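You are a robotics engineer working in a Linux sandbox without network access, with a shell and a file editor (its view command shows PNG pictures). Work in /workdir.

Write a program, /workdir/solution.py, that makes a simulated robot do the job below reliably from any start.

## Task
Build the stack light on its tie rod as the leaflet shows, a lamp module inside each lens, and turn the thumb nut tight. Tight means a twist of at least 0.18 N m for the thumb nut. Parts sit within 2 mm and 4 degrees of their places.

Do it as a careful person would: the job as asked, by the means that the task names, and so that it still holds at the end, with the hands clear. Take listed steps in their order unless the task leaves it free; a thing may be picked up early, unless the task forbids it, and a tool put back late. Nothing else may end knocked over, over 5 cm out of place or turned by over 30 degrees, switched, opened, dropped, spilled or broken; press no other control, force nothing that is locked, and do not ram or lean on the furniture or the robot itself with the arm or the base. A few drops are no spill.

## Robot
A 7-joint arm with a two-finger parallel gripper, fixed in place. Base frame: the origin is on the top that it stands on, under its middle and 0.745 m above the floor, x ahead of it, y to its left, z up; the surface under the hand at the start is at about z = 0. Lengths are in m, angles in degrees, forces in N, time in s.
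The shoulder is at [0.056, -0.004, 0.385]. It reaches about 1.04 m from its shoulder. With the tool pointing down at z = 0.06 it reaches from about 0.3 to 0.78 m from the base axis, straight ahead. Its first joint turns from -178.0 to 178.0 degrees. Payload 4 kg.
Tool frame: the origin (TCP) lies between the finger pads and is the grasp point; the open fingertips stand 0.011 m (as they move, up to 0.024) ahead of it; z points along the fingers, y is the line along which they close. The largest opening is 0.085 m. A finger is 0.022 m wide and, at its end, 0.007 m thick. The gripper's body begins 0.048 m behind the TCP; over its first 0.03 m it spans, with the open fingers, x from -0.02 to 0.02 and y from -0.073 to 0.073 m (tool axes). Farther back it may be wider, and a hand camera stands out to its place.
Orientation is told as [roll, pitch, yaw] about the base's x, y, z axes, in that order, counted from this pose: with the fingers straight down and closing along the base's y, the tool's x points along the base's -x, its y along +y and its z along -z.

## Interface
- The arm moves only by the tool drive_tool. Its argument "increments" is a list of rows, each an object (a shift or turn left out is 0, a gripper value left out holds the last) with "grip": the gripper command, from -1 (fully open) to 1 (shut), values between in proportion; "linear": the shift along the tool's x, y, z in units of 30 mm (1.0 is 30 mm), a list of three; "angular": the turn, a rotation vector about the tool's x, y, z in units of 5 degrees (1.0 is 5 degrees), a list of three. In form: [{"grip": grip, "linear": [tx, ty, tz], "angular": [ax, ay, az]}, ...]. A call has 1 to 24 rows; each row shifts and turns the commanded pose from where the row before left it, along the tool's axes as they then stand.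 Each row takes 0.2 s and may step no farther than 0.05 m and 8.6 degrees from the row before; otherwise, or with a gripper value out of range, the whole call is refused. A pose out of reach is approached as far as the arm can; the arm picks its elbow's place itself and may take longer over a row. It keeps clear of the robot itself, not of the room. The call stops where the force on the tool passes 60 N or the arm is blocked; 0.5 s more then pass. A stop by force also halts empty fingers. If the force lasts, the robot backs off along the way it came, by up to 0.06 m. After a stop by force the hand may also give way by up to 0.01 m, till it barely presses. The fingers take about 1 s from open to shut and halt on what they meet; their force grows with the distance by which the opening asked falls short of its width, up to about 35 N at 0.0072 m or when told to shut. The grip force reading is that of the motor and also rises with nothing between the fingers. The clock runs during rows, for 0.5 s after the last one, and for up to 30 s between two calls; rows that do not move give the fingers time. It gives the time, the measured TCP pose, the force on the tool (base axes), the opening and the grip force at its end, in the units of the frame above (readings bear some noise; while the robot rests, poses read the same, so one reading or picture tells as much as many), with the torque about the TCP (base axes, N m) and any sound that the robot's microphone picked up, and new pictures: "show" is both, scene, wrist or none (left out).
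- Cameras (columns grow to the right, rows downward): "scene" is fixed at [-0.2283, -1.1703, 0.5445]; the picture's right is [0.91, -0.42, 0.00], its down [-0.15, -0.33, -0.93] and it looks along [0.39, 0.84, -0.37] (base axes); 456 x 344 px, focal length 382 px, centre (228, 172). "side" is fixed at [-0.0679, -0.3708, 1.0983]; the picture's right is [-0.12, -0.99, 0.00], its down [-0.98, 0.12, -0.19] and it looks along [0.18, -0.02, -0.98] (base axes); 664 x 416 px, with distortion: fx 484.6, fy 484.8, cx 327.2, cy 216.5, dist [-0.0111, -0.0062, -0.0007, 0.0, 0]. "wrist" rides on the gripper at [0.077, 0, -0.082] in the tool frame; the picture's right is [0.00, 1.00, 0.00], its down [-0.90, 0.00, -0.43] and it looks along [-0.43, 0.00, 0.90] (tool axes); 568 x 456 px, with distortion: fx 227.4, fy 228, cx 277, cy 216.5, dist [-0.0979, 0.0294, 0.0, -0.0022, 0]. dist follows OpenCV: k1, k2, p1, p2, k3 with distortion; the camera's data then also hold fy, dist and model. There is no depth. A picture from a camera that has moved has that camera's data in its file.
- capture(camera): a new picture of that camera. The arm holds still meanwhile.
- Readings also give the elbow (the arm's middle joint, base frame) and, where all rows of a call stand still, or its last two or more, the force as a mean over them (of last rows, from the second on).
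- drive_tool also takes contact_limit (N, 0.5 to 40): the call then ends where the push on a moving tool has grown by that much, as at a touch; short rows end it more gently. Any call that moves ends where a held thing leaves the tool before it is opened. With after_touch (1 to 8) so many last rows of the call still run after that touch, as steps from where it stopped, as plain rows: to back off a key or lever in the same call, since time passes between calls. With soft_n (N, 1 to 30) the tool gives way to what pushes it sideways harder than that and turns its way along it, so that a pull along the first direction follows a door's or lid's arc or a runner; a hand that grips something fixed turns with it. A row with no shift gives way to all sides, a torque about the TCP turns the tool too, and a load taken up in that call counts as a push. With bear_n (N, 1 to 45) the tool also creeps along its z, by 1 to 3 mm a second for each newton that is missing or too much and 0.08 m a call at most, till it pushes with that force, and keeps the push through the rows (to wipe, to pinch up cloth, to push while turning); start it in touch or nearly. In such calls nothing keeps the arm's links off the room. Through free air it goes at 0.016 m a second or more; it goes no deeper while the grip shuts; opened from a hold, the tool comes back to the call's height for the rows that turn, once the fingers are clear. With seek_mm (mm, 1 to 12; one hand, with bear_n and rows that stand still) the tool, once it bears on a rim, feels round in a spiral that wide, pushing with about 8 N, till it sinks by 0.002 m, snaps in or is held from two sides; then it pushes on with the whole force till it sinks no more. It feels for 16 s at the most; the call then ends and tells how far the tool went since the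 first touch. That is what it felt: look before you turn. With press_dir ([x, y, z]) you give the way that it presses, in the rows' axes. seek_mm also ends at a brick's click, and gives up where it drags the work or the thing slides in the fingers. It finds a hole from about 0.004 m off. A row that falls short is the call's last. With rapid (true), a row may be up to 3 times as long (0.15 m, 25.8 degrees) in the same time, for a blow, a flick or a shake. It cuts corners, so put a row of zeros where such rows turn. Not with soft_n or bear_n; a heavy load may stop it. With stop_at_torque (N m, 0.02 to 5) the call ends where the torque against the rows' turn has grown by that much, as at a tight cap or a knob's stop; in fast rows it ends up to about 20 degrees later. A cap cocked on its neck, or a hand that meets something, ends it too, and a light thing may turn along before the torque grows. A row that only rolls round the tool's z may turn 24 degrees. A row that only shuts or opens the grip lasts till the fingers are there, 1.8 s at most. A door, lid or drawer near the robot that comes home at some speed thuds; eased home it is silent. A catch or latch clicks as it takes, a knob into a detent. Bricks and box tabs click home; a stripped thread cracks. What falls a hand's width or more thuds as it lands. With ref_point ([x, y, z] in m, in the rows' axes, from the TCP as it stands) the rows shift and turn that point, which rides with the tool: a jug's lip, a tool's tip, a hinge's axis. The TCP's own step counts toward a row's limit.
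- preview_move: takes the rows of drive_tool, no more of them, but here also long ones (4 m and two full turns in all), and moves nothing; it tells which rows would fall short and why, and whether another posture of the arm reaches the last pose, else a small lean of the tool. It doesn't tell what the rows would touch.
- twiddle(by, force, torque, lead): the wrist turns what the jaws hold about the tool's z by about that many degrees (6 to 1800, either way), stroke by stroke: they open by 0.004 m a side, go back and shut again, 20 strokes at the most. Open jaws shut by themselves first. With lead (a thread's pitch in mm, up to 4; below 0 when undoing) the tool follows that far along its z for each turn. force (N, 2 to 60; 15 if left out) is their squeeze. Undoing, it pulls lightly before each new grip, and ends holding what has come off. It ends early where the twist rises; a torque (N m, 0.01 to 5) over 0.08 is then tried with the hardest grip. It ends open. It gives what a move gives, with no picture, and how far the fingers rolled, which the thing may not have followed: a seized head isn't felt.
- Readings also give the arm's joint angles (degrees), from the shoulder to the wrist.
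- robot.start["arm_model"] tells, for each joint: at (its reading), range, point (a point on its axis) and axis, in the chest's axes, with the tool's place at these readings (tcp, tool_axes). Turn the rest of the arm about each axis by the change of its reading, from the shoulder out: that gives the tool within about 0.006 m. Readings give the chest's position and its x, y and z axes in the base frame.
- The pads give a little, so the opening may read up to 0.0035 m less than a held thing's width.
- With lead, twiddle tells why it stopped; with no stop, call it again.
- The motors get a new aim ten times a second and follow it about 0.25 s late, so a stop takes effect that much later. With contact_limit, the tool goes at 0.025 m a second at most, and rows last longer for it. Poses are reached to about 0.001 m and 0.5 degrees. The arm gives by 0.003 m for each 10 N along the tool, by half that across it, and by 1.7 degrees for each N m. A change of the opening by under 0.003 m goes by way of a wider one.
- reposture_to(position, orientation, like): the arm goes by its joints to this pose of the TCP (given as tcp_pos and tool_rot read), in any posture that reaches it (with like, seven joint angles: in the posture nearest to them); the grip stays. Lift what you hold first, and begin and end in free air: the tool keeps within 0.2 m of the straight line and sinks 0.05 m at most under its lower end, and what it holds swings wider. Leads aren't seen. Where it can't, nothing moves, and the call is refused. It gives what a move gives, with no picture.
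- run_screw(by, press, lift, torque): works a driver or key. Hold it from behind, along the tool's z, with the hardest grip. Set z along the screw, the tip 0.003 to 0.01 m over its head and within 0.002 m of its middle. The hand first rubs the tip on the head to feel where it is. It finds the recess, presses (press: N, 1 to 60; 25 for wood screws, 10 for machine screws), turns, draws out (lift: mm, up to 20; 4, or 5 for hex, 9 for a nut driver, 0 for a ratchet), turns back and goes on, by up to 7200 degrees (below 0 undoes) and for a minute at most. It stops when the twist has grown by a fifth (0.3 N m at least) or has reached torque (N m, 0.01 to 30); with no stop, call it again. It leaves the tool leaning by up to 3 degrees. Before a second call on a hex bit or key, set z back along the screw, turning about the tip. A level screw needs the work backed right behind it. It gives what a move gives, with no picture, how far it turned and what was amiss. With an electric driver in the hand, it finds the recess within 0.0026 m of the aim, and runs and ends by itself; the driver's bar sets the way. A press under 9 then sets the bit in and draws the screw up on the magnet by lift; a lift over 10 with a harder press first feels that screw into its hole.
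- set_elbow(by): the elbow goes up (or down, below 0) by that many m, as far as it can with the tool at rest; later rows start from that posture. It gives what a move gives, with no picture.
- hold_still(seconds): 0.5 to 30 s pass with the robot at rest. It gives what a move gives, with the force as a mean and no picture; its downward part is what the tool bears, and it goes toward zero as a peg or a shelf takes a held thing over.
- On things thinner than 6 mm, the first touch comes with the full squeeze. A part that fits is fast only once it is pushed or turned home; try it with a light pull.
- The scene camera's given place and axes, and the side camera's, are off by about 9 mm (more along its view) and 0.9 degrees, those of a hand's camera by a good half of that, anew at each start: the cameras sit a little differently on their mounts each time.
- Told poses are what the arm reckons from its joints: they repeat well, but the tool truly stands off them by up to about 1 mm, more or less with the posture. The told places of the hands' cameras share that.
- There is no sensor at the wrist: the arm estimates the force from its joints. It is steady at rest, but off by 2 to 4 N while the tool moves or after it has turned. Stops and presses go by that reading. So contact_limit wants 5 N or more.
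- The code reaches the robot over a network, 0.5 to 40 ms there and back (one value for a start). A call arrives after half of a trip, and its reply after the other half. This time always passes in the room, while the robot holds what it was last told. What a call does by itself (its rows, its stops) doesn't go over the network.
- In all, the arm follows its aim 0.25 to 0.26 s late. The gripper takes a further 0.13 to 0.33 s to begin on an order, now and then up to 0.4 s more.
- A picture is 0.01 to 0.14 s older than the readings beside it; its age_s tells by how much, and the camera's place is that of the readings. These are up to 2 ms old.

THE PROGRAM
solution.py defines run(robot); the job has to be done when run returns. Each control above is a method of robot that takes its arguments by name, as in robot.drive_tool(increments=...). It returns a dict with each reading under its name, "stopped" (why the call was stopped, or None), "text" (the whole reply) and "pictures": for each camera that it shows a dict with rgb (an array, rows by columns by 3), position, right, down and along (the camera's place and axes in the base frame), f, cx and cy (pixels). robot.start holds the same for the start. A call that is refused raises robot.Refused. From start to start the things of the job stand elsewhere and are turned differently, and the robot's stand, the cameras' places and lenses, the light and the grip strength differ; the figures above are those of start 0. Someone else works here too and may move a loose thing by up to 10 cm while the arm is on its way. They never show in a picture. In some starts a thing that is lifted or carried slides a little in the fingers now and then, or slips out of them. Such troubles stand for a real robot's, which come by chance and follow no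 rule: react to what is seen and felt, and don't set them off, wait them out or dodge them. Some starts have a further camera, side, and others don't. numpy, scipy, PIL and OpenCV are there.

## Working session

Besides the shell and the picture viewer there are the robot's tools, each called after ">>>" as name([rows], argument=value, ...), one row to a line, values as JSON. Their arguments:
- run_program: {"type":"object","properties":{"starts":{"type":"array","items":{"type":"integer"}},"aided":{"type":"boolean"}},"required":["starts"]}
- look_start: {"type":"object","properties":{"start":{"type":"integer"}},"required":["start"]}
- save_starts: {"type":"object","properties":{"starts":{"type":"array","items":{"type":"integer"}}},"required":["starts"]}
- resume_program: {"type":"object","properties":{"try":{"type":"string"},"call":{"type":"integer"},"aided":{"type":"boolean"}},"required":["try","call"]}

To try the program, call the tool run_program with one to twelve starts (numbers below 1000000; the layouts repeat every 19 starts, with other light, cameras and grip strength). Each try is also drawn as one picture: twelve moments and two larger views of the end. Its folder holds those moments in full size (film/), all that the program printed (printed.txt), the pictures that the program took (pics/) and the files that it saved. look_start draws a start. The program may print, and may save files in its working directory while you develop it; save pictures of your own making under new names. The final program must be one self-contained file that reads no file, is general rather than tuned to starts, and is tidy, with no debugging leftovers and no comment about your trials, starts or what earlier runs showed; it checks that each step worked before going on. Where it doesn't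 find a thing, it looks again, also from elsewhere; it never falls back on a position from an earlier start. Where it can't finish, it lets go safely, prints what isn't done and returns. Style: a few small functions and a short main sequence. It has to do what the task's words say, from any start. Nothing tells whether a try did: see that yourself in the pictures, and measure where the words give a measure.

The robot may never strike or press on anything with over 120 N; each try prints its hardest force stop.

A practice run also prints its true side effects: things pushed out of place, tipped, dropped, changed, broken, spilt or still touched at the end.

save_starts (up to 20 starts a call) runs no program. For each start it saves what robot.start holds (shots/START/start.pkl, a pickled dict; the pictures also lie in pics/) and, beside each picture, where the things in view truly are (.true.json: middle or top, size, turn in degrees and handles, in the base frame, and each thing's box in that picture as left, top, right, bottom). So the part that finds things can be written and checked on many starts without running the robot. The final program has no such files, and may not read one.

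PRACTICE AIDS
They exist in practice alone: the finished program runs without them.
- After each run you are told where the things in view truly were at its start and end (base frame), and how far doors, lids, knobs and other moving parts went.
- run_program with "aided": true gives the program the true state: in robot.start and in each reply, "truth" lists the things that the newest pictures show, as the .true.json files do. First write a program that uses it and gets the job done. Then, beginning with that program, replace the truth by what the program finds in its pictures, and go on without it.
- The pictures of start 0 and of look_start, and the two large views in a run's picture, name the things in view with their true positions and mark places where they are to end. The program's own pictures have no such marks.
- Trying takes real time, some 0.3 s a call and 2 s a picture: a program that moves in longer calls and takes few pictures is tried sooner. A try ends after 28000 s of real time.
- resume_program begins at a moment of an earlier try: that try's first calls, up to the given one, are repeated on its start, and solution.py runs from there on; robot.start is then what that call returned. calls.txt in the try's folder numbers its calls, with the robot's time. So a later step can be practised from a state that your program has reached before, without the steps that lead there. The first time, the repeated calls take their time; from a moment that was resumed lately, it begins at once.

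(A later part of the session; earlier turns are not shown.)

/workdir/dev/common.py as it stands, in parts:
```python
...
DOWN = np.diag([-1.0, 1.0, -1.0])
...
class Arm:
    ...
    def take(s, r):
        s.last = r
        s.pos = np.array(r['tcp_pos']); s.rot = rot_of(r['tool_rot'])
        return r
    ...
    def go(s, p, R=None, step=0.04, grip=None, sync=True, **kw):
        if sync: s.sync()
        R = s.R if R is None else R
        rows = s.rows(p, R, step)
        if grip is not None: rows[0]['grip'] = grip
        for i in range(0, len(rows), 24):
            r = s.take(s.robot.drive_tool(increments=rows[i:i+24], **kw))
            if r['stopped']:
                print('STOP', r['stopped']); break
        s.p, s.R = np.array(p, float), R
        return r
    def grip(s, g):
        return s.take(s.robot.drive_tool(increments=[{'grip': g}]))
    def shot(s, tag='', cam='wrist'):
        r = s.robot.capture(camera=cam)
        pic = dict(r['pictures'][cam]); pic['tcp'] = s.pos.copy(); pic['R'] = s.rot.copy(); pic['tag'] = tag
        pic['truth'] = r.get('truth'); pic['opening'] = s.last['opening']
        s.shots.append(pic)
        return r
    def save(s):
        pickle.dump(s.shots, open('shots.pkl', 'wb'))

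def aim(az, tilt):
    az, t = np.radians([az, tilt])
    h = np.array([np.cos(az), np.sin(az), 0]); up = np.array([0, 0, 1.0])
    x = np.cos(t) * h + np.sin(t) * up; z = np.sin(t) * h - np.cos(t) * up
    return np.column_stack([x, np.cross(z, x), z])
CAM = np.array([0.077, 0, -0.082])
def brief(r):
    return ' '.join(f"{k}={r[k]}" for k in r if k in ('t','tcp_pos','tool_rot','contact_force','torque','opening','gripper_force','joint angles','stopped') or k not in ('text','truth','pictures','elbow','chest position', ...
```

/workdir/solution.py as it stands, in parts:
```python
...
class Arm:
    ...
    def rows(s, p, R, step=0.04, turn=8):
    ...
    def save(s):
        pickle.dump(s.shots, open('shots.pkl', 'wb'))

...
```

View /workdir/pics/a.png

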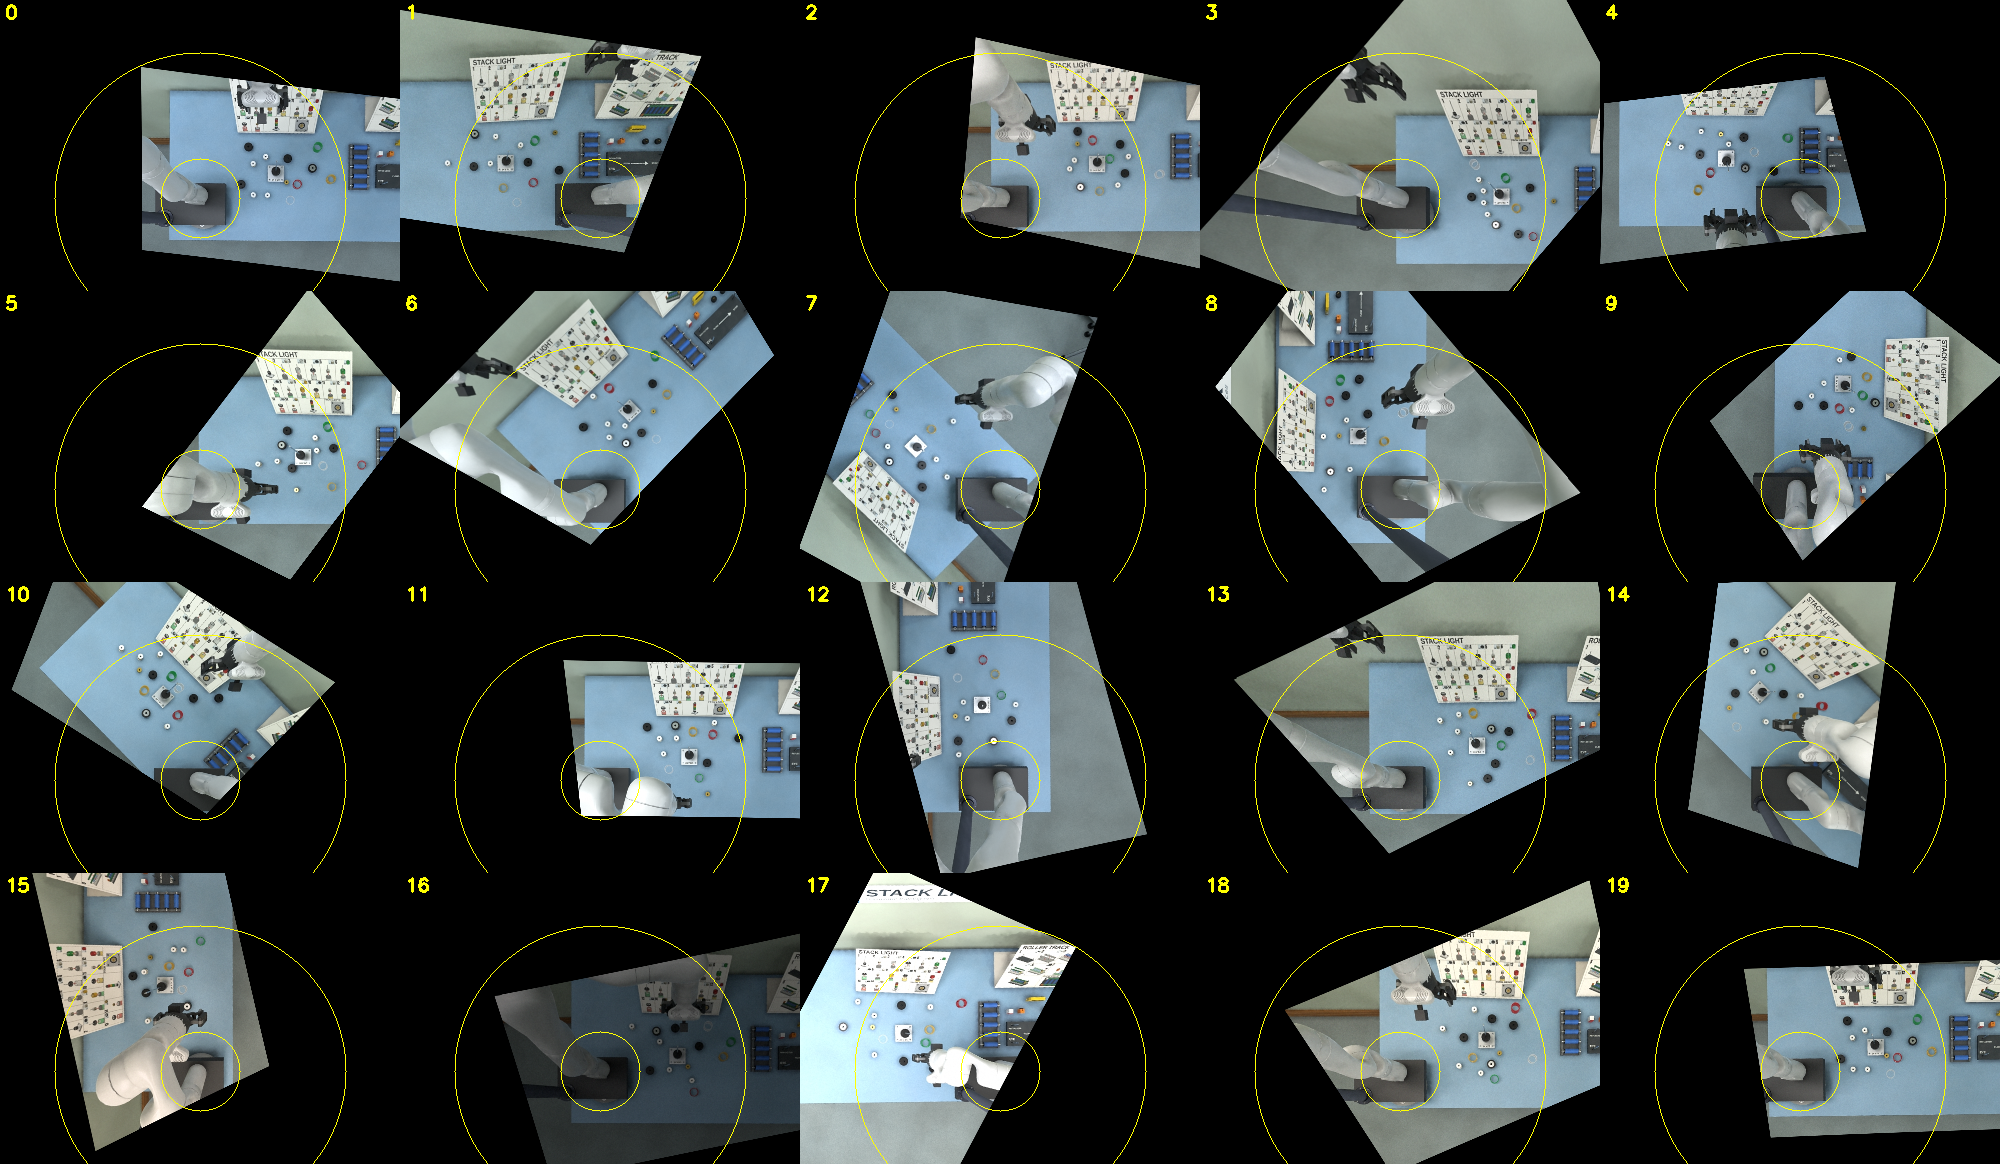

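```bash
cd /workdir
cat >> dev/common.py <<'EOF'

SH = np.array([0.06, 0, 0.385])
def posture(p, R):
    d = np.array(p) - 0.3095 * R[:, 2] - SH
    L = np.linalg.norm(d); a, b = 0.4208, 0.3143
    if not 0.26 < L < 0.73: return None
    j4 = np.arccos((L*L - a*a - b*b) / (2*a*b)); j1 = np.arctan2(d[1], d[0])
    j2 = np.arccos(d[2] / L) - np.arctan2(b*np.sin(j4), a + b*np.cos(j4))
    M = Rot.from_euler('ZY', [j1, j2 + j4]).as_matrix().T @ R @ np.diag([-1., -1, 1])
    u, v, w = Rot.from_matrix(M).as_euler('ZYZ', degrees=True)
    opts = [(np.array(o) + 180) % 360 - 180 for o in ([-u, v, -w], [180 - u, -v, 180 - w])]
    o = min(opts, key=lambda o: max(abs(o[0]), abs(o[2])))
    return np.r_[np.degrees([j1, j2, 0, j4]), o]
def swing(a, p, R):
    q = posture(p, R)
    r = a.take(a.robot.reposture_to(position=list(map(float, p)), orientation=Rot.from_matrix(R @ DOWN).as_euler('xyz', degrees=True).tolist(), like=q.tolist()))
    print('swing', np.round(p, 4), q.round(), brief(r))
    return r
def tipz(w): return 0.011 - 0.04356 + np.sqrt(0.05715**2 - (w/2 - 0.0055)**2)
def gcmd(w): return float(np.clip(1 - w / 0.0426, -1, 1))
EOF
cat dev/common.py > solution.py; cat >> solution.py <<'EOF'
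ROD = np.array([0.1963,-0.3848,0]); UP=np.array([0,0,1.])
def run(robot):
    a = Arm(robot)
    def go(tag,p,R,**kw):
        r=a.go(p,R,**kw); print(tag,'err',((a.pos-p)*1000).round(1),np.degrees(Rot.from_matrix(a.rot@R.T).as_rotvec()).round(2),brief(r)); return r
    R=aim(-95,50)
    swing(a,[-0.05,-0.5,0.35],R)
    go('down',np.array([-0.05,-0.5,0.05]),R)
    for w in (0.027,0.047):
        a.grip(gcmd(w))
        go('touch',np.array([-0.05,-0.5,0.015]),R,step=0.002,contact_limit=6)
        print(brief(a.take(robot.hold_still(seconds=0.5))))
        go('up',np.array([-0.05,-0.5,0.035]),R)
        print(brief(a.take(robot.hold_still(seconds=0.5))))
    go('up',np.array([-0.05,-0.5,0.3]),R)
    for xy,w,az,seat in (([0.0755,-0.341],0.027,-50,0.065),([0.049,-0.464],0.046,-60,0.060),([0.338,-0.2345],0.047,-70,0.087)):
        R=aim(az,50); off=np.array([-0.011,0,tipz(w)])
        p=np.array([*xy,0.002])-R@off
        a.grip(gcmd(w+0.02))
        swing(a,[p[0],p[1],0.3],R)
        go('hover',p+0.05*UP,R); a.shot('hover')
        go('at',p,R,step=0.01); go('at',p,R); a.shot('at')
        print(brief(a.grip(gcmd(w-0.008)))); a.shot('shut')
        go('lift',p+0.28*UP,R); r=a.shot('lift'); print([t for t in r['truth'] if t['centre'][2]>0.04])
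        R=aim(-50,50); p=ROD+0.002*UP-R@off
        swing(a,p+0.28*UP,R)
        go('over',p+0.242*UP,R); go('over',p+0.242*UP,R); r=a.shot('over'); print([t for t in r['truth'] if t['centre'][2]>0.04])
        r=go('thread',p+0.21*UP,R,step=0.003,contact_limit=8); a.shot('thread')
        if r['stopped']: break
        r=go('slide',p+(seat+0.012)*UP,R,step=0.02,contact_limit=8); a.shot('slide')
        if r['stopped']: break
        go('adj',p+(seat+0.008)*UP,R)
        r=go('seat',p+(seat-0.004)*UP,R,step=0.002,contact_limit=8); a.shot('seat')
        print(brief(a.grip(gcmd(w+0.02))))
        go('back',a.pos-0.05*R[:,2],R); r=a.shot('back'); print([t for t in r['truth'] if t['centre'][2]>0.04])
        go('up',np.array([*a.pos[:2],0.3]),R)
    a.save()
EOF
```

```text
(no output)
```

>>> run_program(starts=[0], aided=true)

```text
start 0: the program crashed; ended at 27 s after 14 calls; force stops 0; side effects: none; picture: runs/005_start0/film.png
truly, at the start (base frame, m): lamp module middle [0.245, -0.262, 0.011], turned 162.0 degrees; white lens middle [0.049, -0.464, 0.016], turned -137.0 degrees; tier spacer middle [0.338, -0.234, 0.009], turned -89.0 degrees; lamp module middle [0.076, -0.341, 0.011], turned -153.0 degrees; green lens middle [0.339, -0.61, 0.016], turned -151.0 degrees; tier spacer middle [0.134, -0.196, 0.009], turned -140.0 degrees; lamp module middle [0.077, -0.264, 0.011], turned -140.0 degrees; yellow lens middle [0.166, -0.685, 0.016], turned 16.0 degrees; tier spacer middle [0.277, -0.449, 0.009], turned 136.0 degrees; lamp module middle [0.284, -0.329, 0.011], turned -23.0 degrees; red lens middle [0.136, -0.501, 0.016], turned 39.0 degrees; top cover middle [0.226, -0.584, 0.009], turned -79.0 degrees; thumb nut middle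 [0.148, -0.444, 0.007], turned 84.0 degrees
truly, at the end (base frame, m): lamp module middle [0.245, -0.262, 0.011], turned 162.0 degrees; white lens middle [0.049, -0.464, 0.016], turned -137.0 degrees; tier spacer middle [0.338, -0.234, 0.009], turned -89.0 degrees; lamp module middle [0.076, -0.341, 0.011], turned -153.0 degrees; green lens middle [0.339, -0.61, 0.016], turned -151.0 degrees; tier spacer middle [0.134, -0.196, 0.009], turned -140.0 degrees; lamp module middle [0.077, -0.264, 0.011], turned -140.0 degrees; yellow lens middle [0.166, -0.685, 0.016], turned 16.0 degrees; tier spacer middle [0.277, -0.449, 0.009], turned 136.0 degrees; lamp module middle [0.284, -0.329, 0.011], turned -23.0 degrees; red lens middle [0.136, -0.501, 0.016], turned 39.0 degrees; top cover middle [0.226, -0.584, 0.009], turned -79.0 degrees; thumb nut middle [0.148, -0.444, 0.007], turned 84.0 degrees
manded pose now lies on the row's line, as far along as the tool got
touch err [-0.9 -0.3  6.8] [-0.39  0.1   0.32] stopped=stopped in row 10: the force on the tool changed by as much as was asked; the commanded pose now lies on the row's line, as far along as the tool got t=20.2 tcp_pos=[-0.0509, -0.5003, 0.0218] tool_rot=[0.1, 50.4, 85.4] contact_force=[0.5, -0.4, 0.2] torque=[-0.33, 0.0, -0.26] opening=0.0473 gripper_force=0.0 joint angles=[-99.2, 73.6, 11.8, 130.6, 13.6, -75.9, -7.1] stopped in row 10=the force on the tool changed by as much as was asked; the commanded pose now lies on the row's line, as far along as the tool got
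stopped=None t=21.2 tcp_pos=[-0.0507, -0.5005, 0.0219] tool_rot=[0.2, 50.4, 85.4] contact_force=[0.9, -0.5, -0.2] mean force=[0.74, -0.39, -0.13] torque=[-0.33, 0.06, -0.28] opening=0.0473 gripper_force=0.0 joint angles=[-99.2, 73.6, 11.8, 130.6, 13.5, -75.9, -7.1]
up err [-0.1  0.4  0. ] [ 0.1  -0.01  0.2 ] stopped=None t=22.0 tcp_pos=[-0.0501, -0.4996, 0.035] tool_rot=[0.0, 49.9, 85.2] contact_force=[1.2, -1.1, -1.6] torque=[-0.22, 0.18, -0.25] opening=0.0473 gripper_force=0.1 joint angles=[-99.1, 71.0, 12.0, 131.9, 14.2, -74.2, -7.5]
stopped=None t=23.0 tcp_pos=[-0.05, -0.4995, 0.0346] tool_rot=[-0.1, 49.9, 85.2] contact_force=[1.0, -1.3, -1.1] mean force=[1.3, -1.11, -1.2] torque=[-0.11, 0.18, -0.21] opening=0.0473 gripper_force=0.0 joint angles=[-99.1, 71.1, 12.0, 131.9, 14.2, -74.2, -7.5]
up err [ 0.4 -0.4  0.6] [ 0.1  -0.01 -0.2 ] stopped=None t=25.7 tcp_pos=[-0.0496, -0.5004, 0.3006] tool_rot=[0.0, 49.9, 84.8] contact_force=[1.1, -0.5, -1.7] torque=[-0.17, 0.21, -0.13] opening=0.0473 gripper_force=0.2 joint angles=[-100.4, 19.4, 10.3, 134.5, 31.7, -26.7, -21.8]
Traceback (most recent call last):
  File "solution.py", line 99, in run
    swing(a,[p[0],p[1],0.3],R)
    ~~~~~^^^^^^^^^^^^^^^^^^^^^
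  File "solution.py", line 75, in swing
    r = a.take(a.robot.reposture_to(position=list(map(float, p)), orientation=Rot.from_matrix(R @ DOWN).as_euler('xyz', degrees=True).tolist(), like=q.tolist()))
                                                                                                                                                     ^^^^^^^^
AttributeError: 'NoneType' object has no attribute 'tolist'
```

```bash
cd /workdir; head -8 runs/005_start0/printed.txt | sed -e 's/: the force on the tool changed by as much as was asked; the commanded pose now lies on the row.s line, as far along as the tool got//' -e 's/torque=[^]]*]//' | cut -c1-330
python3 - <<'EOF'
s=open('solution.py').read()
old=s[s.index("def brief"):s.index("SH = ")]
new='''def brief(r):
    f=lambda k:' '.join(str(v) for v in r[k])
    extra={k:str(v)[:200] for k,v in r.items() if k not in ('t','tcp_pos','tool_rot','contact_force','mean force','torque','opening','gripper_force','joint angles','stopped','text','truth','pictures','elbow','chest position','chest axes',"joints allow a turn about the tool's z of") and 'as much as was asked' not in str(v)}
    return f"t{r['t']} z{r['tcp_pos'][2]} F {f('contact_force')} o{r['opening']} g{r['gripper_force']} q{np.round(r['joint angles']).astype(int).tolist()} {'STOP' if r['stopped'] else ''} {extra or ''}"

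'''
for fn in ('solution.py','dev/common.py'):
    s=open(fn).read().replace(old,new).replace("print('STOP', r['stopped']); break","break")
    s=s.replace("0.027,-50,0.065","0.027,-20,0.065").replace("0.046,-60,","0.046,-30,").replace("0.047,-70,","0.047,-90,").replace("R=aim(-50,50)","R=aim(-20,50)").replace("print([t for t in r['truth'] if t['centre'][2]>0.04])","print([(t['name'],t['centre'],t['tilt']) for t in r['truth'] if t['centre'][2]>0.04 and 'leaf' not in t['name']])")
    open(fn,'w').write(s)
EOF
```

```text
swing [-0.05 -0.5   0.35] [-109.   12.    0.  130.   43.  -15.  -33.] stopped=None t=5.9 tcp_pos=[-0.0501, -0.4999, 0.3503] tool_rot=[0.1, 49.7, 84.9] contact_force=[-6.9, -0.8, -0.9]  opening=0.0853 gripper_force=0.0 joint angles=[-106.6, 11.5, 2.5, 130.2, 46.3, -15.2, -36.5]
down err [ 0.2 -2.  -1. ] [-0.18  0.21 -0.13] stopped=None t=8.1 tcp_pos=[-0.0498, -0.502, 0.049] tool_rot=[0.3, 50.2, 85.1] contact_force=[-8.1, -0.4, -1.1]  opening=0.0853 gripper_force=0.0 joint angles=[-98.9, 68.7, 11.9, 132.8, 13.8, -73.0, -7.5]
STOP stopped in row 17
touch err [ 0.5 -1.   8.3] [-0.21 -0.11  0.25] stopped=stopped in row 17 t=13.8 tcp_pos=[-0.0495, -0.501, 0.0233] tool_rot=[-0.2, 50.2, 85.1] contact_force=[-0.1, 0.0, 1.2]  opening=0.0273 gripper_force=0.1 joint angles=[-99.2, 73.1, 11.6, 130.7, 13.6, -75.3, -7.3] stopped in row 17=the force on the tool changed by as much as wa
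stopped=None t=14.8 tcp_pos=[-0.0496, -0.5013, 0.0233] tool_rot=[-0.2, 50.3, 85.0] contact_force=[-0.3, 0.0, 0.2] mean force=[-0.17, 0.05, 0.4]  opening=0.0273 gripper_force=0.2 joint angles=[-99.2, 73.1, 11.6, 130.6, 13.6, -75.3, -7.3]
up err [ 0.   0.2 -0.4] [-0.07  0.33 -0.28] stopped=None t=15.5 tcp_pos=[-0.05, -0.4998, 0.0346] tool_rot=[0.5, 50.1, 85.1] contact_force=[-0.7, -0.5, -1.0]  opening=0.0273 gripper_force=0.1 joint angles=[-98.6, 71.3, 11.7, 132.0, 12.8, -74.5, -7.3]
stopped=None t=16.6 tcp_pos=[-0.0502, -0.4998, 0.0347] tool_rot=[0.5, 50.1, 85.1] contact_force=[-0.6, -0.3, -0.9] mean force=[-0.65, -0.28, -0.84]  opening=0.0273 gripper_force=0.1 joint angles=[-98.7, 71.3, 11.7, 132.0, 12.9, -74.5, -7.3]
STOP stopped in row 10
```

>>> run_program(starts=[0], aided=true)

```text
start 0: the program crashed; ended at 113 s after 77 calls; force stops 0; side effects: tower spacer is still touched; picture: runs/006_start0/film.png
truly, at the start (base frame, m): lamp module middle [0.245, -0.262, 0.011], turned 162.0 degrees; white lens middle [0.049, -0.464, 0.016], turned -137.0 degrees; tier spacer middle [0.338, -0.234, 0.009], turned -89.0 degrees; lamp module middle [0.076, -0.341, 0.011], turned -153.0 degrees; green lens middle [0.339, -0.61, 0.016], turned -151.0 degrees; tier spacer middle [0.134, -0.196, 0.009], turned -140.0 degrees; lamp module middle [0.077, -0.264, 0.011], turned -140.0 degrees; yellow lens middle [0.166, -0.685, 0.016], turned 16.0 degrees; tier spacer middle [0.277, -0.449, 0.009], turned 136.0 degrees; lamp module middle [0.284, -0.329, 0.011], turned -23.0 degrees; red lens middle [0.136, -0.501, 0.016], turned 39.0 degrees; top cover middle [0.226, -0.584, 0.009], turned -79.0 degrees; thumb nut middle [0.148, -0.444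, 0.007], turned 84.0 degrees
truly, at the end (base frame, m): lamp module middle [0.245, -0.262, 0.011], turned 162.0 degrees; white lens middle [0.196, -0.385, 0.076], turned -127.0 degrees; tier spacer middle [0.336, -0.234, 0.289], turned -89.0 degrees; lamp module middle [0.197, -0.385, 0.076], turned -154.0 degrees; green lens middle [0.339, -0.61, 0.016], turned -151.0 degrees; tier spacer middle [0.134, -0.196, 0.009], turned -140.0 degrees; lamp module middle [0.077, -0.264, 0.011], turned -140.0 degrees; yellow lens middle [0.166, -0.685, 0.016], turned 16.0 degrees; tier spacer middle [0.277, -0.449, 0.009], turned 136.0 degrees; lamp module middle [0.284, -0.329, 0.011], turned -23.0 degrees; red lens middle [0.136, -0.501, 0.016], turned 39.0 degrees; top cover middle [0.226, -0.584, 0.009], turned -79.0 degrees; thumb nut middle [0.148, -0.444, 0.007], turned 84.0 degrees; stack light leaflet middle [0.515, -0.385, 0.133], turned -90.0 degrees
7 0.4 -0.1 o0.0456 g33.3 q[-110, 58, -3, 129, 82, -48, 10]  
adj err [0.8 0.1 0. ] [0.22 0.24 0.35] t83.5 z0.0925 F 0.5 -0.3 -0.2 o0.0456 g33.7 q[-110, 59, -3, 129, 82, -48, 10]  
seat err [-0.3 -0.3  4.5] [-0.07 -0.19 -0.2 ] t85.7 z0.085 F -0.4 0.0 0.7 o0.0456 g33.9 q[-110, 60, -3, 129, 80, -49, 12] STOP 
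t87.0 z0.0849 F -0.4 0.1 0.1 o0.0664 g0.0 q[-110, 60, -3, 129, 80, -49, 12]  
back err [-0.7  0.9 -0.1] [-0.17  0.28 -0.01] t88.0 z0.1169 F 0.5 1.2 -0.3 o0.0668 g0.0 q[-115, 54, 0, 130, 90, -50, 7]  
[('white lens', [0.196, -0.385, 0.076], 0), ('lamp module', [0.197, -0.385, 0.076], 0)]
up err [ 0.9 -0.9 -0.1] [ 0.15 -0.16 -0.17] t89.7 z0.2999 F 0.2 0.1 -0.4 o0.0664 g0.0 q[-112, 23, 4, 128, 115, -60, -34]  
swing [ 0.338 -0.225  0.3  ] [   2.   20.    0.  135. -112.  -56.   32.] t105.0 z0.2997 F 1.7 -1.0 1.9 o0.0664 g0.1 q[2, 20, 0, 134, -112, -56, 32]  
hover err [0.1 0.6 0. ] [-0.2  0.  -0.1] t106.7 z0.0744 F 0.7 -0.6 0.8 o0.0664 g0.0 q[4, 64, 2, 135, -77, -50, -24]  
at err [-0.1 -0.4 -0.1] [-0.    0.06 -0.08] t108.5 z0.0243 F 0.0 -0.6 1.8 o0.0664 g0.1 q[4, 72, 2, 131, -74, -51, -30]  
at err [ 0.  -0.3  0.2] [-0. -0. -0.] t109.2 z0.0246 F 0.0 -0.4 1.9 o0.0664 g0.1 q[4, 72, 2, 131, -74, -51, -30]  
t111.1 z0.0247 F 0.9 -0.3 1.4 o0.0468 g34.4 q[4, 72, 2, 131, -73, -51, -30]  
lift err [-2.   0.6  0.9] [ 0.1  -0.19  0.03] t113.2 z0.3053 F 1.5 -0.6 0.1 o0.0468 g34.5 q[0, 18, -3, 135, -112, -57, 33]  
[('white lens', [0.196, -0.385, 0.076], 0), ('tier spacer', [0.336, -0.234, 0.29], 0), ('lamp module', [0.197, -0.385, 0.076], 0)]
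Traceback (most recent call last):
  File "solution.py", line 107, in run
    swing(a,p+0.28*UP,R)
    ~~~~~^^^^^^^^^^^^^^^
  File "solution.py", line 77, in swing
    r = a.take(a.robot.reposture_to(position=list(map(float, p)), orientation=Rot.from_matrix(R @ DOWN).as_euler('xyz', degrees=True).tolist(), like=q.tolist()))
               ~~~~~~~~~~~~~~~~~~~~^^^^^^^^^^^^^^^^^^^^^^^^^^^^^^^^^^^^^^^^^^^^^^^^^^^^^^^^^^^^^^^^^^^^^^^^^^^^^^^^^^^^^^^^^^^^^^^^^^^^^^^^^^^^^^^^^^^^^^^^^^^^^
Refused: it found no way there; nothing moved
```

```bash
cd /workdir; sed -n 12,46p runs/006_start0/printed.txt | cut -c1-170; python3 - <<'EOF'
import glob,cv2,numpy as np
F=sorted(glob.glob('runs/006_start0/pics/*wrist.png'))[1:]
print(len(F))
ims=[cv2.resize(cv2.imread(F[i])[150:420,140:420],None,fx=1.35,fy=1.35,interpolation=cv2.INTER_CUBIC) for i in (0,1,3,4,5,7,8,9,12,13,15,16,17,19,21)]
cv2.imwrite('pics/a.png',np.vstack([np.hstack(ims[r:r+5]) for r in range(0,15,5)]))
EOF
```

```text
swing [ 0.0648 -0.3371  0.3   ] [-130.   24.    0.  124.  128.  -66.  -32.] t32.7 z0.3003 F 1.3 -2.0 -1.7 o0.0473 g0.1 q[-128, 24, 4, 124, 127, -67, -31]  
hover err [-1.   0.6 -0.5] [ 0.12 -0.04  0.05] t34.5 z0.0754 F 0.3 -0.1 -1.8 o0.0473 g0.0 q[-132, 61, -2, 124, 107, -47, 6]  
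at err [ 0.3 -0.9 -0.2] [0.16 0.05 0.05] t36.0 z0.0257 F -0.9 0.2 -1.2 o0.0473 g0.1 q[-132, 69, -2, 121, 103, -45, 12]  
at err [-0.3 -0.2  0.5] [-0.3   0.32  0.04] t36.8 z0.0264 F -0.7 -0.1 -1.2 o0.0473 g0.1 q[-133, 69, -3, 121, 102, -44, 13]  
t38.8 z0.0263 F -0.6 -0.2 -0.8 o0.026 g34.1 q[-133, 69, -3, 121, 102, -44, 13]  
lift err [ 0.2 -0.3  0.4] [ 0.23 -0.3   0.08] t41.0 z0.3063 F -0.3 0.7 -3.8 o0.026 g33.9 q[-128, 24, 3, 124, 128, -68, -33]  
[('lamp module', [0.076, -0.342, 0.291], 1)]
swing [ 0.1856 -0.3809  0.3059] [-108.   22.    0.  128.  112.  -55.  -38.] t42.7 z0.3059 F -0.2 0.2 -2.1 o0.026 g33.5 q[-107, 22, 2, 128, 111, -56, -37]  
over err [-0.6 -0.3 -0.7] [0.49 0.03 0.04] t43.4 z0.2672 F -0.3 0.9 -2.4 o0.026 g33.8 q[-107, 28, 2, 130, 106, -54, -29]  
over err [0.4 0.3 0.2] [-0.24  0.09 -0.01] t44.1 z0.2681 F -0.9 0.5 -2.7 o0.026 g33.5 q[-107, 28, 2, 130, 106, -54, -28]  
[('lamp module', [0.197, -0.385, 0.253], 0)]
thread err [ 0.3  0.4 -0.6] [-0.25 -0.12 -0.03] t46.9 z0.2353 F 0.0 -1.0 0.5 o0.026 g34.5 q[-107, 33, 1, 131, 100, -52, -20]  
slide err [-0.4  0.7  0.4] [ 0.18 -0.07 -0.07] t52.8 z0.1033 F 0.8 -0.4 0.6 o0.026 g34.3 q[-108, 57, 1, 130, 83, -51, 8]  
adj err [0.2 0.  0.1] [ 0.12 -0.04 -0.05] t53.6 z0.099 F -0.7 -0.1 1.1 o0.026 g33.3 q[-108, 58, 1, 130, 82, -51, 9]  
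seat err [0.2 0.4 4.2] [-0.03 -0.09 -0.  ] t55.7 z0.0911 F -0.9 0.6 0.2 o0.026 g33.7 q[-108, 59, 1, 129, 81, -52, 11] STOP 
t57.1 z0.0911 F -0.8 0.3 -0.8 o0.0473 g0.1 q[-108, 59, 1, 129, 81, -52, 11]  
back err [-0.8 -0.2  0.7] [ 0.14  0.38 -0.1 ] t58.0 z0.1239 F 0.3 -0.7 -2.7 o0.0473 g0.0 q[-112, 53, 4, 131, 91, -52, 5]  
[('lamp module', [0.197, -0.385, 0.076], 0)]
up err [ 1.1  0.6 -0.5] [-0.09  0.14  0.25] t59.7 z0.2995 F 0.2 -0.2 -1.7 o0.0473 g0.0 q[-109, 23, 7, 128, 115, -61, -33]  
swing [ 0.0406 -0.4592  0.3   ] [-123.   31.    0.  111.  119.  -61.  -44.] t62.5 z0.3002 F 0.6 0.2 -1.3 o0.0659 g0.1 q[-122, 31, 3, 111, 119, -63, -43]  
hover err [-0.1  1.  -0.1] [-0.06  0.15  0.05] t64.3 z0.0744 F -0.3 0.1 -0.8 o0.0664 g0.1 q[-125, 62, -2, 112, 100, -49, -9]  
at err [0.4 0.2 0. ] [ 0.29 -0.4   0.04] t65.8 z0.0245 F -0.3 0.6 -0.6 o0.0664 g0.2 q[-125, 69, -2, 108, 98, -49, -5]  
at err [0.5 0.4 0. ] [ 0.04  0.32 -0.05] t66.6 z0.0245 F 0.1 0.0 -0.9 o0.0664 g0.0 q[-125, 69, -2, 109, 97, -48, -4]  
t68.6 z0.0246 F -0.6 -0.3 -0.5 o0.0456 g34.0 q[-125, 69, -2, 108, 97, -48, -4]  
lift err [-0.4  0.7  0.2] [-0.22  0.01 -0.23] t70.8 z0.3047 F -0.5 -0.9 -1.1 o0.0456 g33.6 q[-122, 30, 3, 112, 119, -63, -44]  
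[('white lens', [0.049, -0.464, 0.296], 0), ('lamp module', [0.197, -0.385, 0.076], 0)]
swing [ 0.1872 -0.3815  0.3045] [-108.   22.    0.  128.  111.  -55.  -38.] t72.4 z0.3046 F 0.4 -0.7 -1.8 o0.0456 g34.0 q[-110, 22, -3, 128, 111, -54, -38]  
over err [-0.3 -0.4 -0.4] [0.03 0.09 0.3 ] t73.1 z0.2661 F 0.6 0.5 -0.5 o0.0456 g33.8 q[-110, 28, -3, 130, 107, -51, -29]  
over err [-0.1 -0.2 -0.2] [ 0.1   0.28 -0.2 ] t73.9 z0.2663 F 1.0 0.3 -1.2 o0.0456 g33.3 q[-110, 28, -3, 130, 106, -51, -29]  
[('white lens', [0.196, -0.385, 0.258], 0), ('lamp module', [0.197, -0.385, 0.076], 0)]
thread err [ 1.  -0.1  0.5] [-0.07 -0.19 -0.3 ] t76.6 z0.235 F -1.5 -0.2 0.1 o0.0456 g33.3 q[-110, 34, -3, 131, 101, -50, -20]  
slide err [-0.5  0.4 -0.7] [-0.01 -0.21  0.28] t82.7 z0.0958 F 0.7 0.4 -0.1 o0.0456 g33.3 q[-110, 58, -3, 129, 82, -48, 10]  
adj err [0.8 0.1 0. ] [0.22 0.24 0.35] t83.5 z0.0925 F 0.5 -0.3 -0.2 o0.0456 g33.7 q[-110, 59, -3, 129, 82, -48, 10]  
seat err [-0.3 -0.3  4.5] [-0.07 -0.19 -0.2 ] t85.7 z0.085 F -0.4 0.0 0.7 o0.0456 g33.9 q[-110, 60, -3, 129, 80, -49, 12] STOP 
t87.0 z0.0849 F -0.4 0.1 0.1 o0.0664 g0.0 q[-110, 60, -3, 129, 80, -49, 12]  
22
```

View /workdir/pics/a.png

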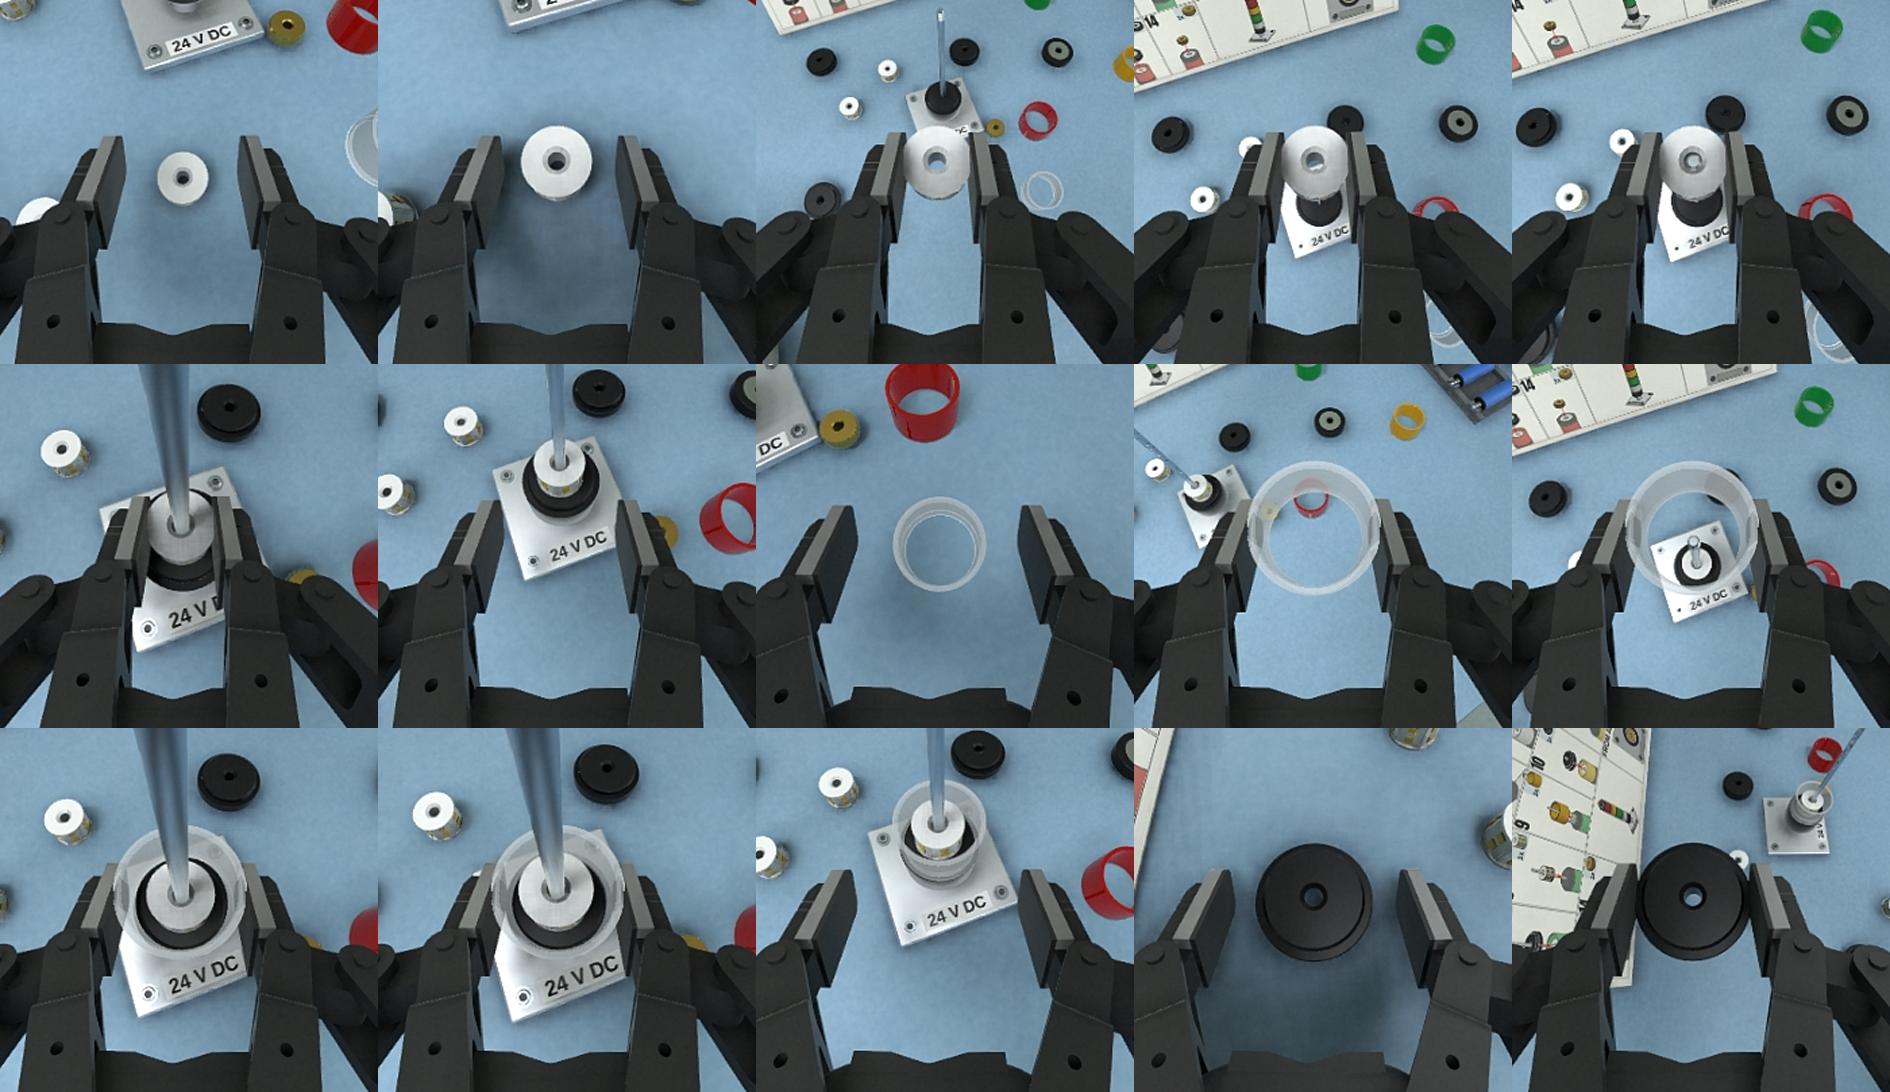

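```bash
cd /workdir
cat > dev/motion.py <<'EOF'
import cv2
import numpy as np
from scipy import ndimage
from scipy.optimize import least_squares
from scipy.spatial.transform import Rotation

UP = np.array([0.0, 0.0, 1.0])
TOOL_DOWN = np.diag([-1.0, 1.0, -1.0])
SHOULDER = np.array([0.06, 0.0, 0.385])
UPPER_ARM, FOREARM, HAND = 0.4208, 0.3143, 0.3095
POST = np.array([-0.09, 0.17])
WIDE = 0.085
LEAN = np.radians(50)
TRAVEL_Z = 0.305


class Setback(Exception):
    """A step did not work out."""


def wrap(angle):
    return (angle + np.pi) % (2 * np.pi) - np.pi


def attitude(heading, lean):
    """Tool axes with the fingers swung by lean toward heading, the camera on top."""
    return Rotation.from_euler("ZY", [heading, -lean]).as_matrix() @ np.diag([1.0, -1.0, -1.0])


def to_polar(pos, axes):
    """The wrist's bearing, radius and height, the hand's heading from that bearing, and its lean."""
    wrist = pos - HAND * axes[:, 2] - SHOULDER
    bearing = np.arctan2(wrist[1], wrist[0])
    heading = np.arctan2(axes[0, 1], -axes[1, 1])
    lean = np.arctan2(axes[2, 0], -axes[2, 2])
    return np.array([bearing, np.hypot(*wrist[:2]), wrist[2], wrap(heading - bearing), lean])


def from_polar(bearing, radius, height, swing, lean):
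    axes = attitude(bearing + swing, lean)
    wrist = SHOULDER + [radius * np.cos(bearing), radius * np.sin(bearing), height]
    return wrist + HAND * axes[:, 2], axes


def posture(pos, axes):
    """Joint angles (degrees) for a pose with the elbow up, or None if the arm has no room for it."""
    bearing, radius, height, _, lean = to_polar(pos, axes)
    span = np.hypot(radius, height)
    if radius < 0.255 or span > 0.715 or abs(bearing) > 2.6:
        return None
    bend = np.arccos((span**2 - UPPER_ARM**2 - FOREARM**2) / (2 * UPPER_ARM * FOREARM))
    stoop = np.arctan2(radius, height) - np.arctan2(FOREARM * np.sin(bend), UPPER_ARM + FOREARM * np.cos(bend))
    forearm = Rotation.from_euler("ZY", [bearing, stoop + bend]).as_matrix()
    m = forearm.T @ axes
    side = 1 if stoop + bend + lean < np.pi else -1
    joints = np.degrees([bearing, stoop, 0, bend, -np.arctan2(side * m[1, 2], side * m[0, 2]),
                         side * np.arccos(min(m[2, 2], 1)), np.arctan2(side * m[2, 1], side * m[2, 0])])
    wrist = pos - HAND * axes[:, 2]
    links = np.vstack([np.linspace(SHOULDER, wrist, 12), np.linspace(wrist, pos, 6)])
    if np.linalg.norm(links[:, :2] - POST, axis=1).min() < 0.125 or (abs(joints[4:]) > [150, 105, 150]).any():
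        return None
    return joints


def fingertip(width):
    """How far the fingertips stand ahead of the TCP at this opening."""
    return np.sqrt(0.05715**2 - (width / 2 - 0.0055)**2) - 0.033


class Arm:
    def __init__(self, robot):
        self.robot = robot
        self.note(robot.start)
        self.free_bearing = to_polar(self.pos, self.axes)[0]

    def note(self, reply):
        self.reply = reply
        self.pos = np.array(reply["tcp_pos"])
        self.axes = Rotation.from_euler("xyz", reply["tool_rot"], degrees=True).as_matrix() @ TOOL_DOWN
        self.opening = reply["opening"]
        return reply

    def follow(self, poses, **options):
        """Drives through the poses; tells whether it got there without being stopped."""
        rows, (pos, axes) = [], (self.pos, self.axes)
        for next_pos, next_axes in poses:
            turn = Rotation.from_matrix(axes.T @ next_axes).as_rotvec(degrees=True)
            rows.append({"linear": (axes.T @ (next_pos - pos) / 0.03).tolist(), "angular": (turn / 5).tolist()})
            pos, axes = next_pos, next_axes
        rows.append({"linear": [0, 0, 0]})
        for first in range(0, len(rows), 24):
            if self.note(self.robot.drive_tool(increments=rows[first:first + 24], **options))["stopped"]:
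                return False
        return True

    def line(self, pos, axes=None, step=0.035, **options):
        turn = Rotation.from_matrix(self.axes.T @ (self.axes if axes is None else axes)).as_rotvec()
        count = int(max(np.linalg.norm(pos - self.pos) / step, np.linalg.norm(turn) / 0.12)) + 1
        return self.follow([(self.pos + share * (pos - self.pos), self.axes @ Rotation.from_rotvec(share * turn).as_matrix())
                            for share in np.arange(1, count + 1) / count], **options)

    def settle(self, pos, axes):
        for _ in range(3):
            self.line(pos, axes, step=0.015)
            if np.linalg.norm(pos - self.pos) < 0.0006:
                break

    def rise(self):
        if self.pos[2] < TRAVEL_Z - 0.005:
            self.line(np.r_[self.pos[:2], TRAVEL_Z])

    def travel(self, pos, axes):
        """Swings over the bench to a high pose; wide turns of the hand are made toward free room."""
        self.rise()
        stops = [to_polar(self.pos, self.axes), to_polar(pos, axes)]
        if abs(stops[0][3] - stops[1][3]) > 1 and stops[0][3] * stops[1][3] < 0:
            radius = min(stops[0][1], stops[1][1])
            stops[1:1] = [np.r_[self.free_bearing, radius, stop[2:]] for stop in stops]
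        poses = []
        for begin, end in zip(stops, stops[1:]):
            bearing, radius, height, swing, lean = abs(end - begin)
            turn = abs((end - begin)[[0, 3]].sum()) + lean
            way = np.linalg.norm([bearing * max(begin[1], end[1]), radius, height]) + HAND * turn
            poses += [from_polar(*stop) for stop in np.linspace(begin, end, int(max(way / 0.04, swing / 0.12)) + 2)[1:]]
        arrived = self.follow(poses)
        if arrived and abs(posture(pos, axes) - self.reply["joint angles"])[2] > 15:
            self.reposture(pos, axes)
        return arrived

    def reposture(self, pos, axes):
        angles = Rotation.from_matrix(axes @ TOOL_DOWN).as_euler("xyz", degrees=True)
        try:
            self.note(self.robot.reposture_to(position=pos.tolist(), orientation=angles.tolist(),
                                              like=posture(pos, axes).tolist()))
        except self.robot.Refused:
            return False
        return True

    def grip(self, width):
        self.note(self.robot.drive_tool(increments=[{"grip": float(np.clip(1 - 2 * width / WIDE, -1, 1))}]))
EOF
cat > dev/spy.py <<'EOF'


import pickle as _pickle, sys as _sys
class Spy:
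    """dev only: logs each call, keeps pictures"""
    def __init__(s, robot):
        s.r = robot; s.start = robot.start; s.Refused = robot.Refused; s.shots = []; s.last = robot.start; s.truth = robot.start.get('truth'); s.n = 0
    def __getattr__(s, name):
        def call(**kw):
            f = _sys._getframe(1); names = []
            while f and f.f_code.co_name not in ('run', '_run'): names.append(f.f_code.co_name); f = f.f_back
            who = '/'.join(n for n in names[::-1] if n not in ('follow', '<lambda>', '<listcomp>', '<genexpr>'))
            try: r = getattr(s.r, name)(**kw)
            except s.Refused as e: print('#', who, name, 'REFUSED', e); raise
            s.n += 1
            if r.get('truth'): s.truth = r['truth']
            if 'tcp_pos' in r:
                s.last = r
                extra = {k: str(v)[:260] for k, v in r.items() if k not in ('t','tcp_pos','tool_rot','contact_force','mean force','torque','opening','gripper_force','joint angles','stopped','text','truth','pictures','elbow','chest position','chest axes',"joints allow a turn about the tool's z of") and 'as much as was asked' not in str(v)}
                print(f"#{s.n} {who} t{r['t']} p{np.round(np.array(r['tcp_pos'])*1000,1).tolist()} F{r['contact_force']} o{r['opening']*1000:.1f} g{r['gripper_force']:.0f} q{np.round(r['joint angles']).astype(int).tolist()}".replace(', ', ' '), 'STOP' if r['stopped'] else '', extra or '', f"T{r['torque']}" if name == 'twiddle' or 'stop_at_torque' in kw else '')
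            for c, p in (r.get('pictures') or {}).items():
                p = dict(p, tag=f"{s.n} {who}", n=s.n, truth=r.get('truth'), tcp_pos=s.last['tcp_pos'], tool_rot=s.last['tool_rot'], opening=s.last['opening']); s.shots.append(p)
                print(f"#{s.n} {who} PIC {len(s.shots)-1}", [(t['name'], t['centre'], t['tilt']) for t in r.get('truth') or [] if 'leaf' not in t['name'] and (t['tilt'] > 2 or np.linalg.norm(np.subtract(t['centre'], s.last['tcp_pos'])) < 0.035)] or '')
            return r
        return call
_run = run
def run(robot):
    s = Spy(robot)
    try: _run(s)
    finally:
        _pickle.dump(s.shots, open('shots.pkl', 'wb')); print(' ' * 2100)
EOF
cat > dev/exp1.py <<'EOF'
ROD = np.array([0.1963,-0.3848,0])
def run(robot):
    a = Arm(robot); cap=lambda: robot.capture(camera='wrist')
    b = to_polar(a.pos, a.axes)
    a.reposture(*from_polar(b[0],0.33,0.33,0,0)); a.reposture(*from_polar(b[0],0.28,0.2,0,LEAN))
    a.free_bearing=np.radians(-70)
    L,S,T=0.027,0.047,0.046
    for xy,w,az,seat in (([0.0755,-0.341],L,-20,0.065),([0.049,-0.464],T,-40,0.060),([0.338,-0.2345],S,-90,0.087),
        ([0.077,-0.264],L,0,.105),([0.339,-0.61],T,-90,.1),([0.134,-0.196],S,-160,.127),
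        ([0.245,-0.262],L,-130,.145),([0.166,-0.685],T,-50,.14),([0.277,-0.449],S,-100,.167),
        ([0.284,-0.329],L,-100,.185),([0.136,-0.501],T,-30,.18),([0.226,-0.584],S,-30,.207)):
        R=attitude(np.radians(az),LEAN); off=np.array([-0.011,0,fingertip(w)])
        p=np.array([*xy,0.0025])-R@off
        a.grip(w+0.02)
        a.travel(np.r_[p[:2],TRAVEL_Z],R)
        a.line(p+0.05*UP,R); a.settle(p,R); a.grip(w-0.008)
        R=attitude(np.radians(-25),LEAN); p=ROD+0.0025*UP-R@off
        a.travel(p+0.28*UP,R)
        a.settle(p+0.242*UP,R); cap()
        if a.line(p+(seat+0.01)*UP,R,step=0.01,contact_limit=8):
            a.line(p+(seat-0.004)*UP,R,step=0.002,contact_limit=8)
        a.grip(w+0.02)
        a.line(a.pos-0.05*R[:,2],R); cap()
    a.rise()
    a.travel(*from_polar(np.radians(-80),0.28,0.2,0,LEAN)); a.reposture(*from_polar(np.radians(-80),0.45,0.25,0,0))
    R=attitude(np.radians(-130),0); off=np.array([0,0,fingertip(0.026)]); p=np.array([0.148,-0.4438,0.003])-R@off
    a.grip(0.042); a.travel(np.r_[p[:2],TRAVEL_Z],R); a.line(p+0.05*UP,R,contact_limit=10); cap(); a.settle(p,R); a.grip(0.018); cap()
    R=attitude(np.radians(-70),0); p=ROD+0.003*UP-R@off
    a.travel(p+0.28*UP,R); a.settle(p+0.24*UP,R); cap()
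    a.line(p+0.22*UP,R,step=0.002,contact_limit=6); cap()
EOF
cat dev/motion.py dev/exp1.py dev/spy.py > solution.py
python3 - <<'EOF'
exec(open('dev/motion.py').read())
for xy,az in (([0.0755,-0.341],-20),([0.049,-0.464],-40),([0.338,-0.2345],-90),([0.077,-0.264],0),([0.339,-0.61],-90),([0.134,-0.196],-160),([0.245,-0.262],-130),([0.166,-0.685],-50),([0.277,-0.449],-100),([0.284,-0.329],-100),([0.136,-0.501],-30),([0.226,-0.584],-30),([.1963,-.385],-25)):
    R=attitude(np.radians(az),LEAN); p=np.r_[xy,0]-R@[-.011,0,.022]
    print(*[None if q is None else q.round() for q in (posture(p,R),posture(p+.28*UP,R))])
EOF
```

```text
[-130.   70.    0.  121.  101.  -47.   14.] [-130.   24.    0.  124.  128.  -66.  -33.]
[-123.   69.    0.  116.   79.  -51.    7.] [-123.   27.    0.  119.  111.  -54.  -43.]
[  3.  73.   0. 130. -74. -53. -29.] [   3.   19.    0.  134. -113.  -56.   33.]
[-131.   69.    0.  119.  125.  -45.    9.] [-131.   25.    0.  122.  143.  -75.  -25.]
[-52.  70.   0.  99. -45. -41.  11.] [-52.  35.   0. 101. -90. -28.  64.]
[ -20.   70.    0.  123. -131.  -41.  -13.] [ -20.   23.    0.  126. -149.  -75.   20.]
[ -12.   69.    0.  118. -112.  -47.   -9.] [ -12.   25.    0.  122. -134.  -70.   31.]
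[-96.  71.   0.  90.  62. -39. -21.] [-96.  39.   0.  93. 102. -34. -71.]
[-38.  70.   0. 122. -54. -56. -12.] [-38.  24.   0. 125. -92. -42.  42.]
[-18.  72.   0. 130. -66. -56. -27.] [ -18.   19.    0.  134. -104.  -52.   35.]
[-110.   69.    0.  109.   81.  -50.   -2.] [-110.   30.    0.  112.  111.  -54.  -48.]
[-96.  70.   0.  98.  77. -46. -16.] [-96.  36.   0. 100. 108. -47. -60.]
[-107.   72.    0.  128.   68.  -55.   24.] [-107.   20.    0.  132.  105.  -52.  -36.]
```

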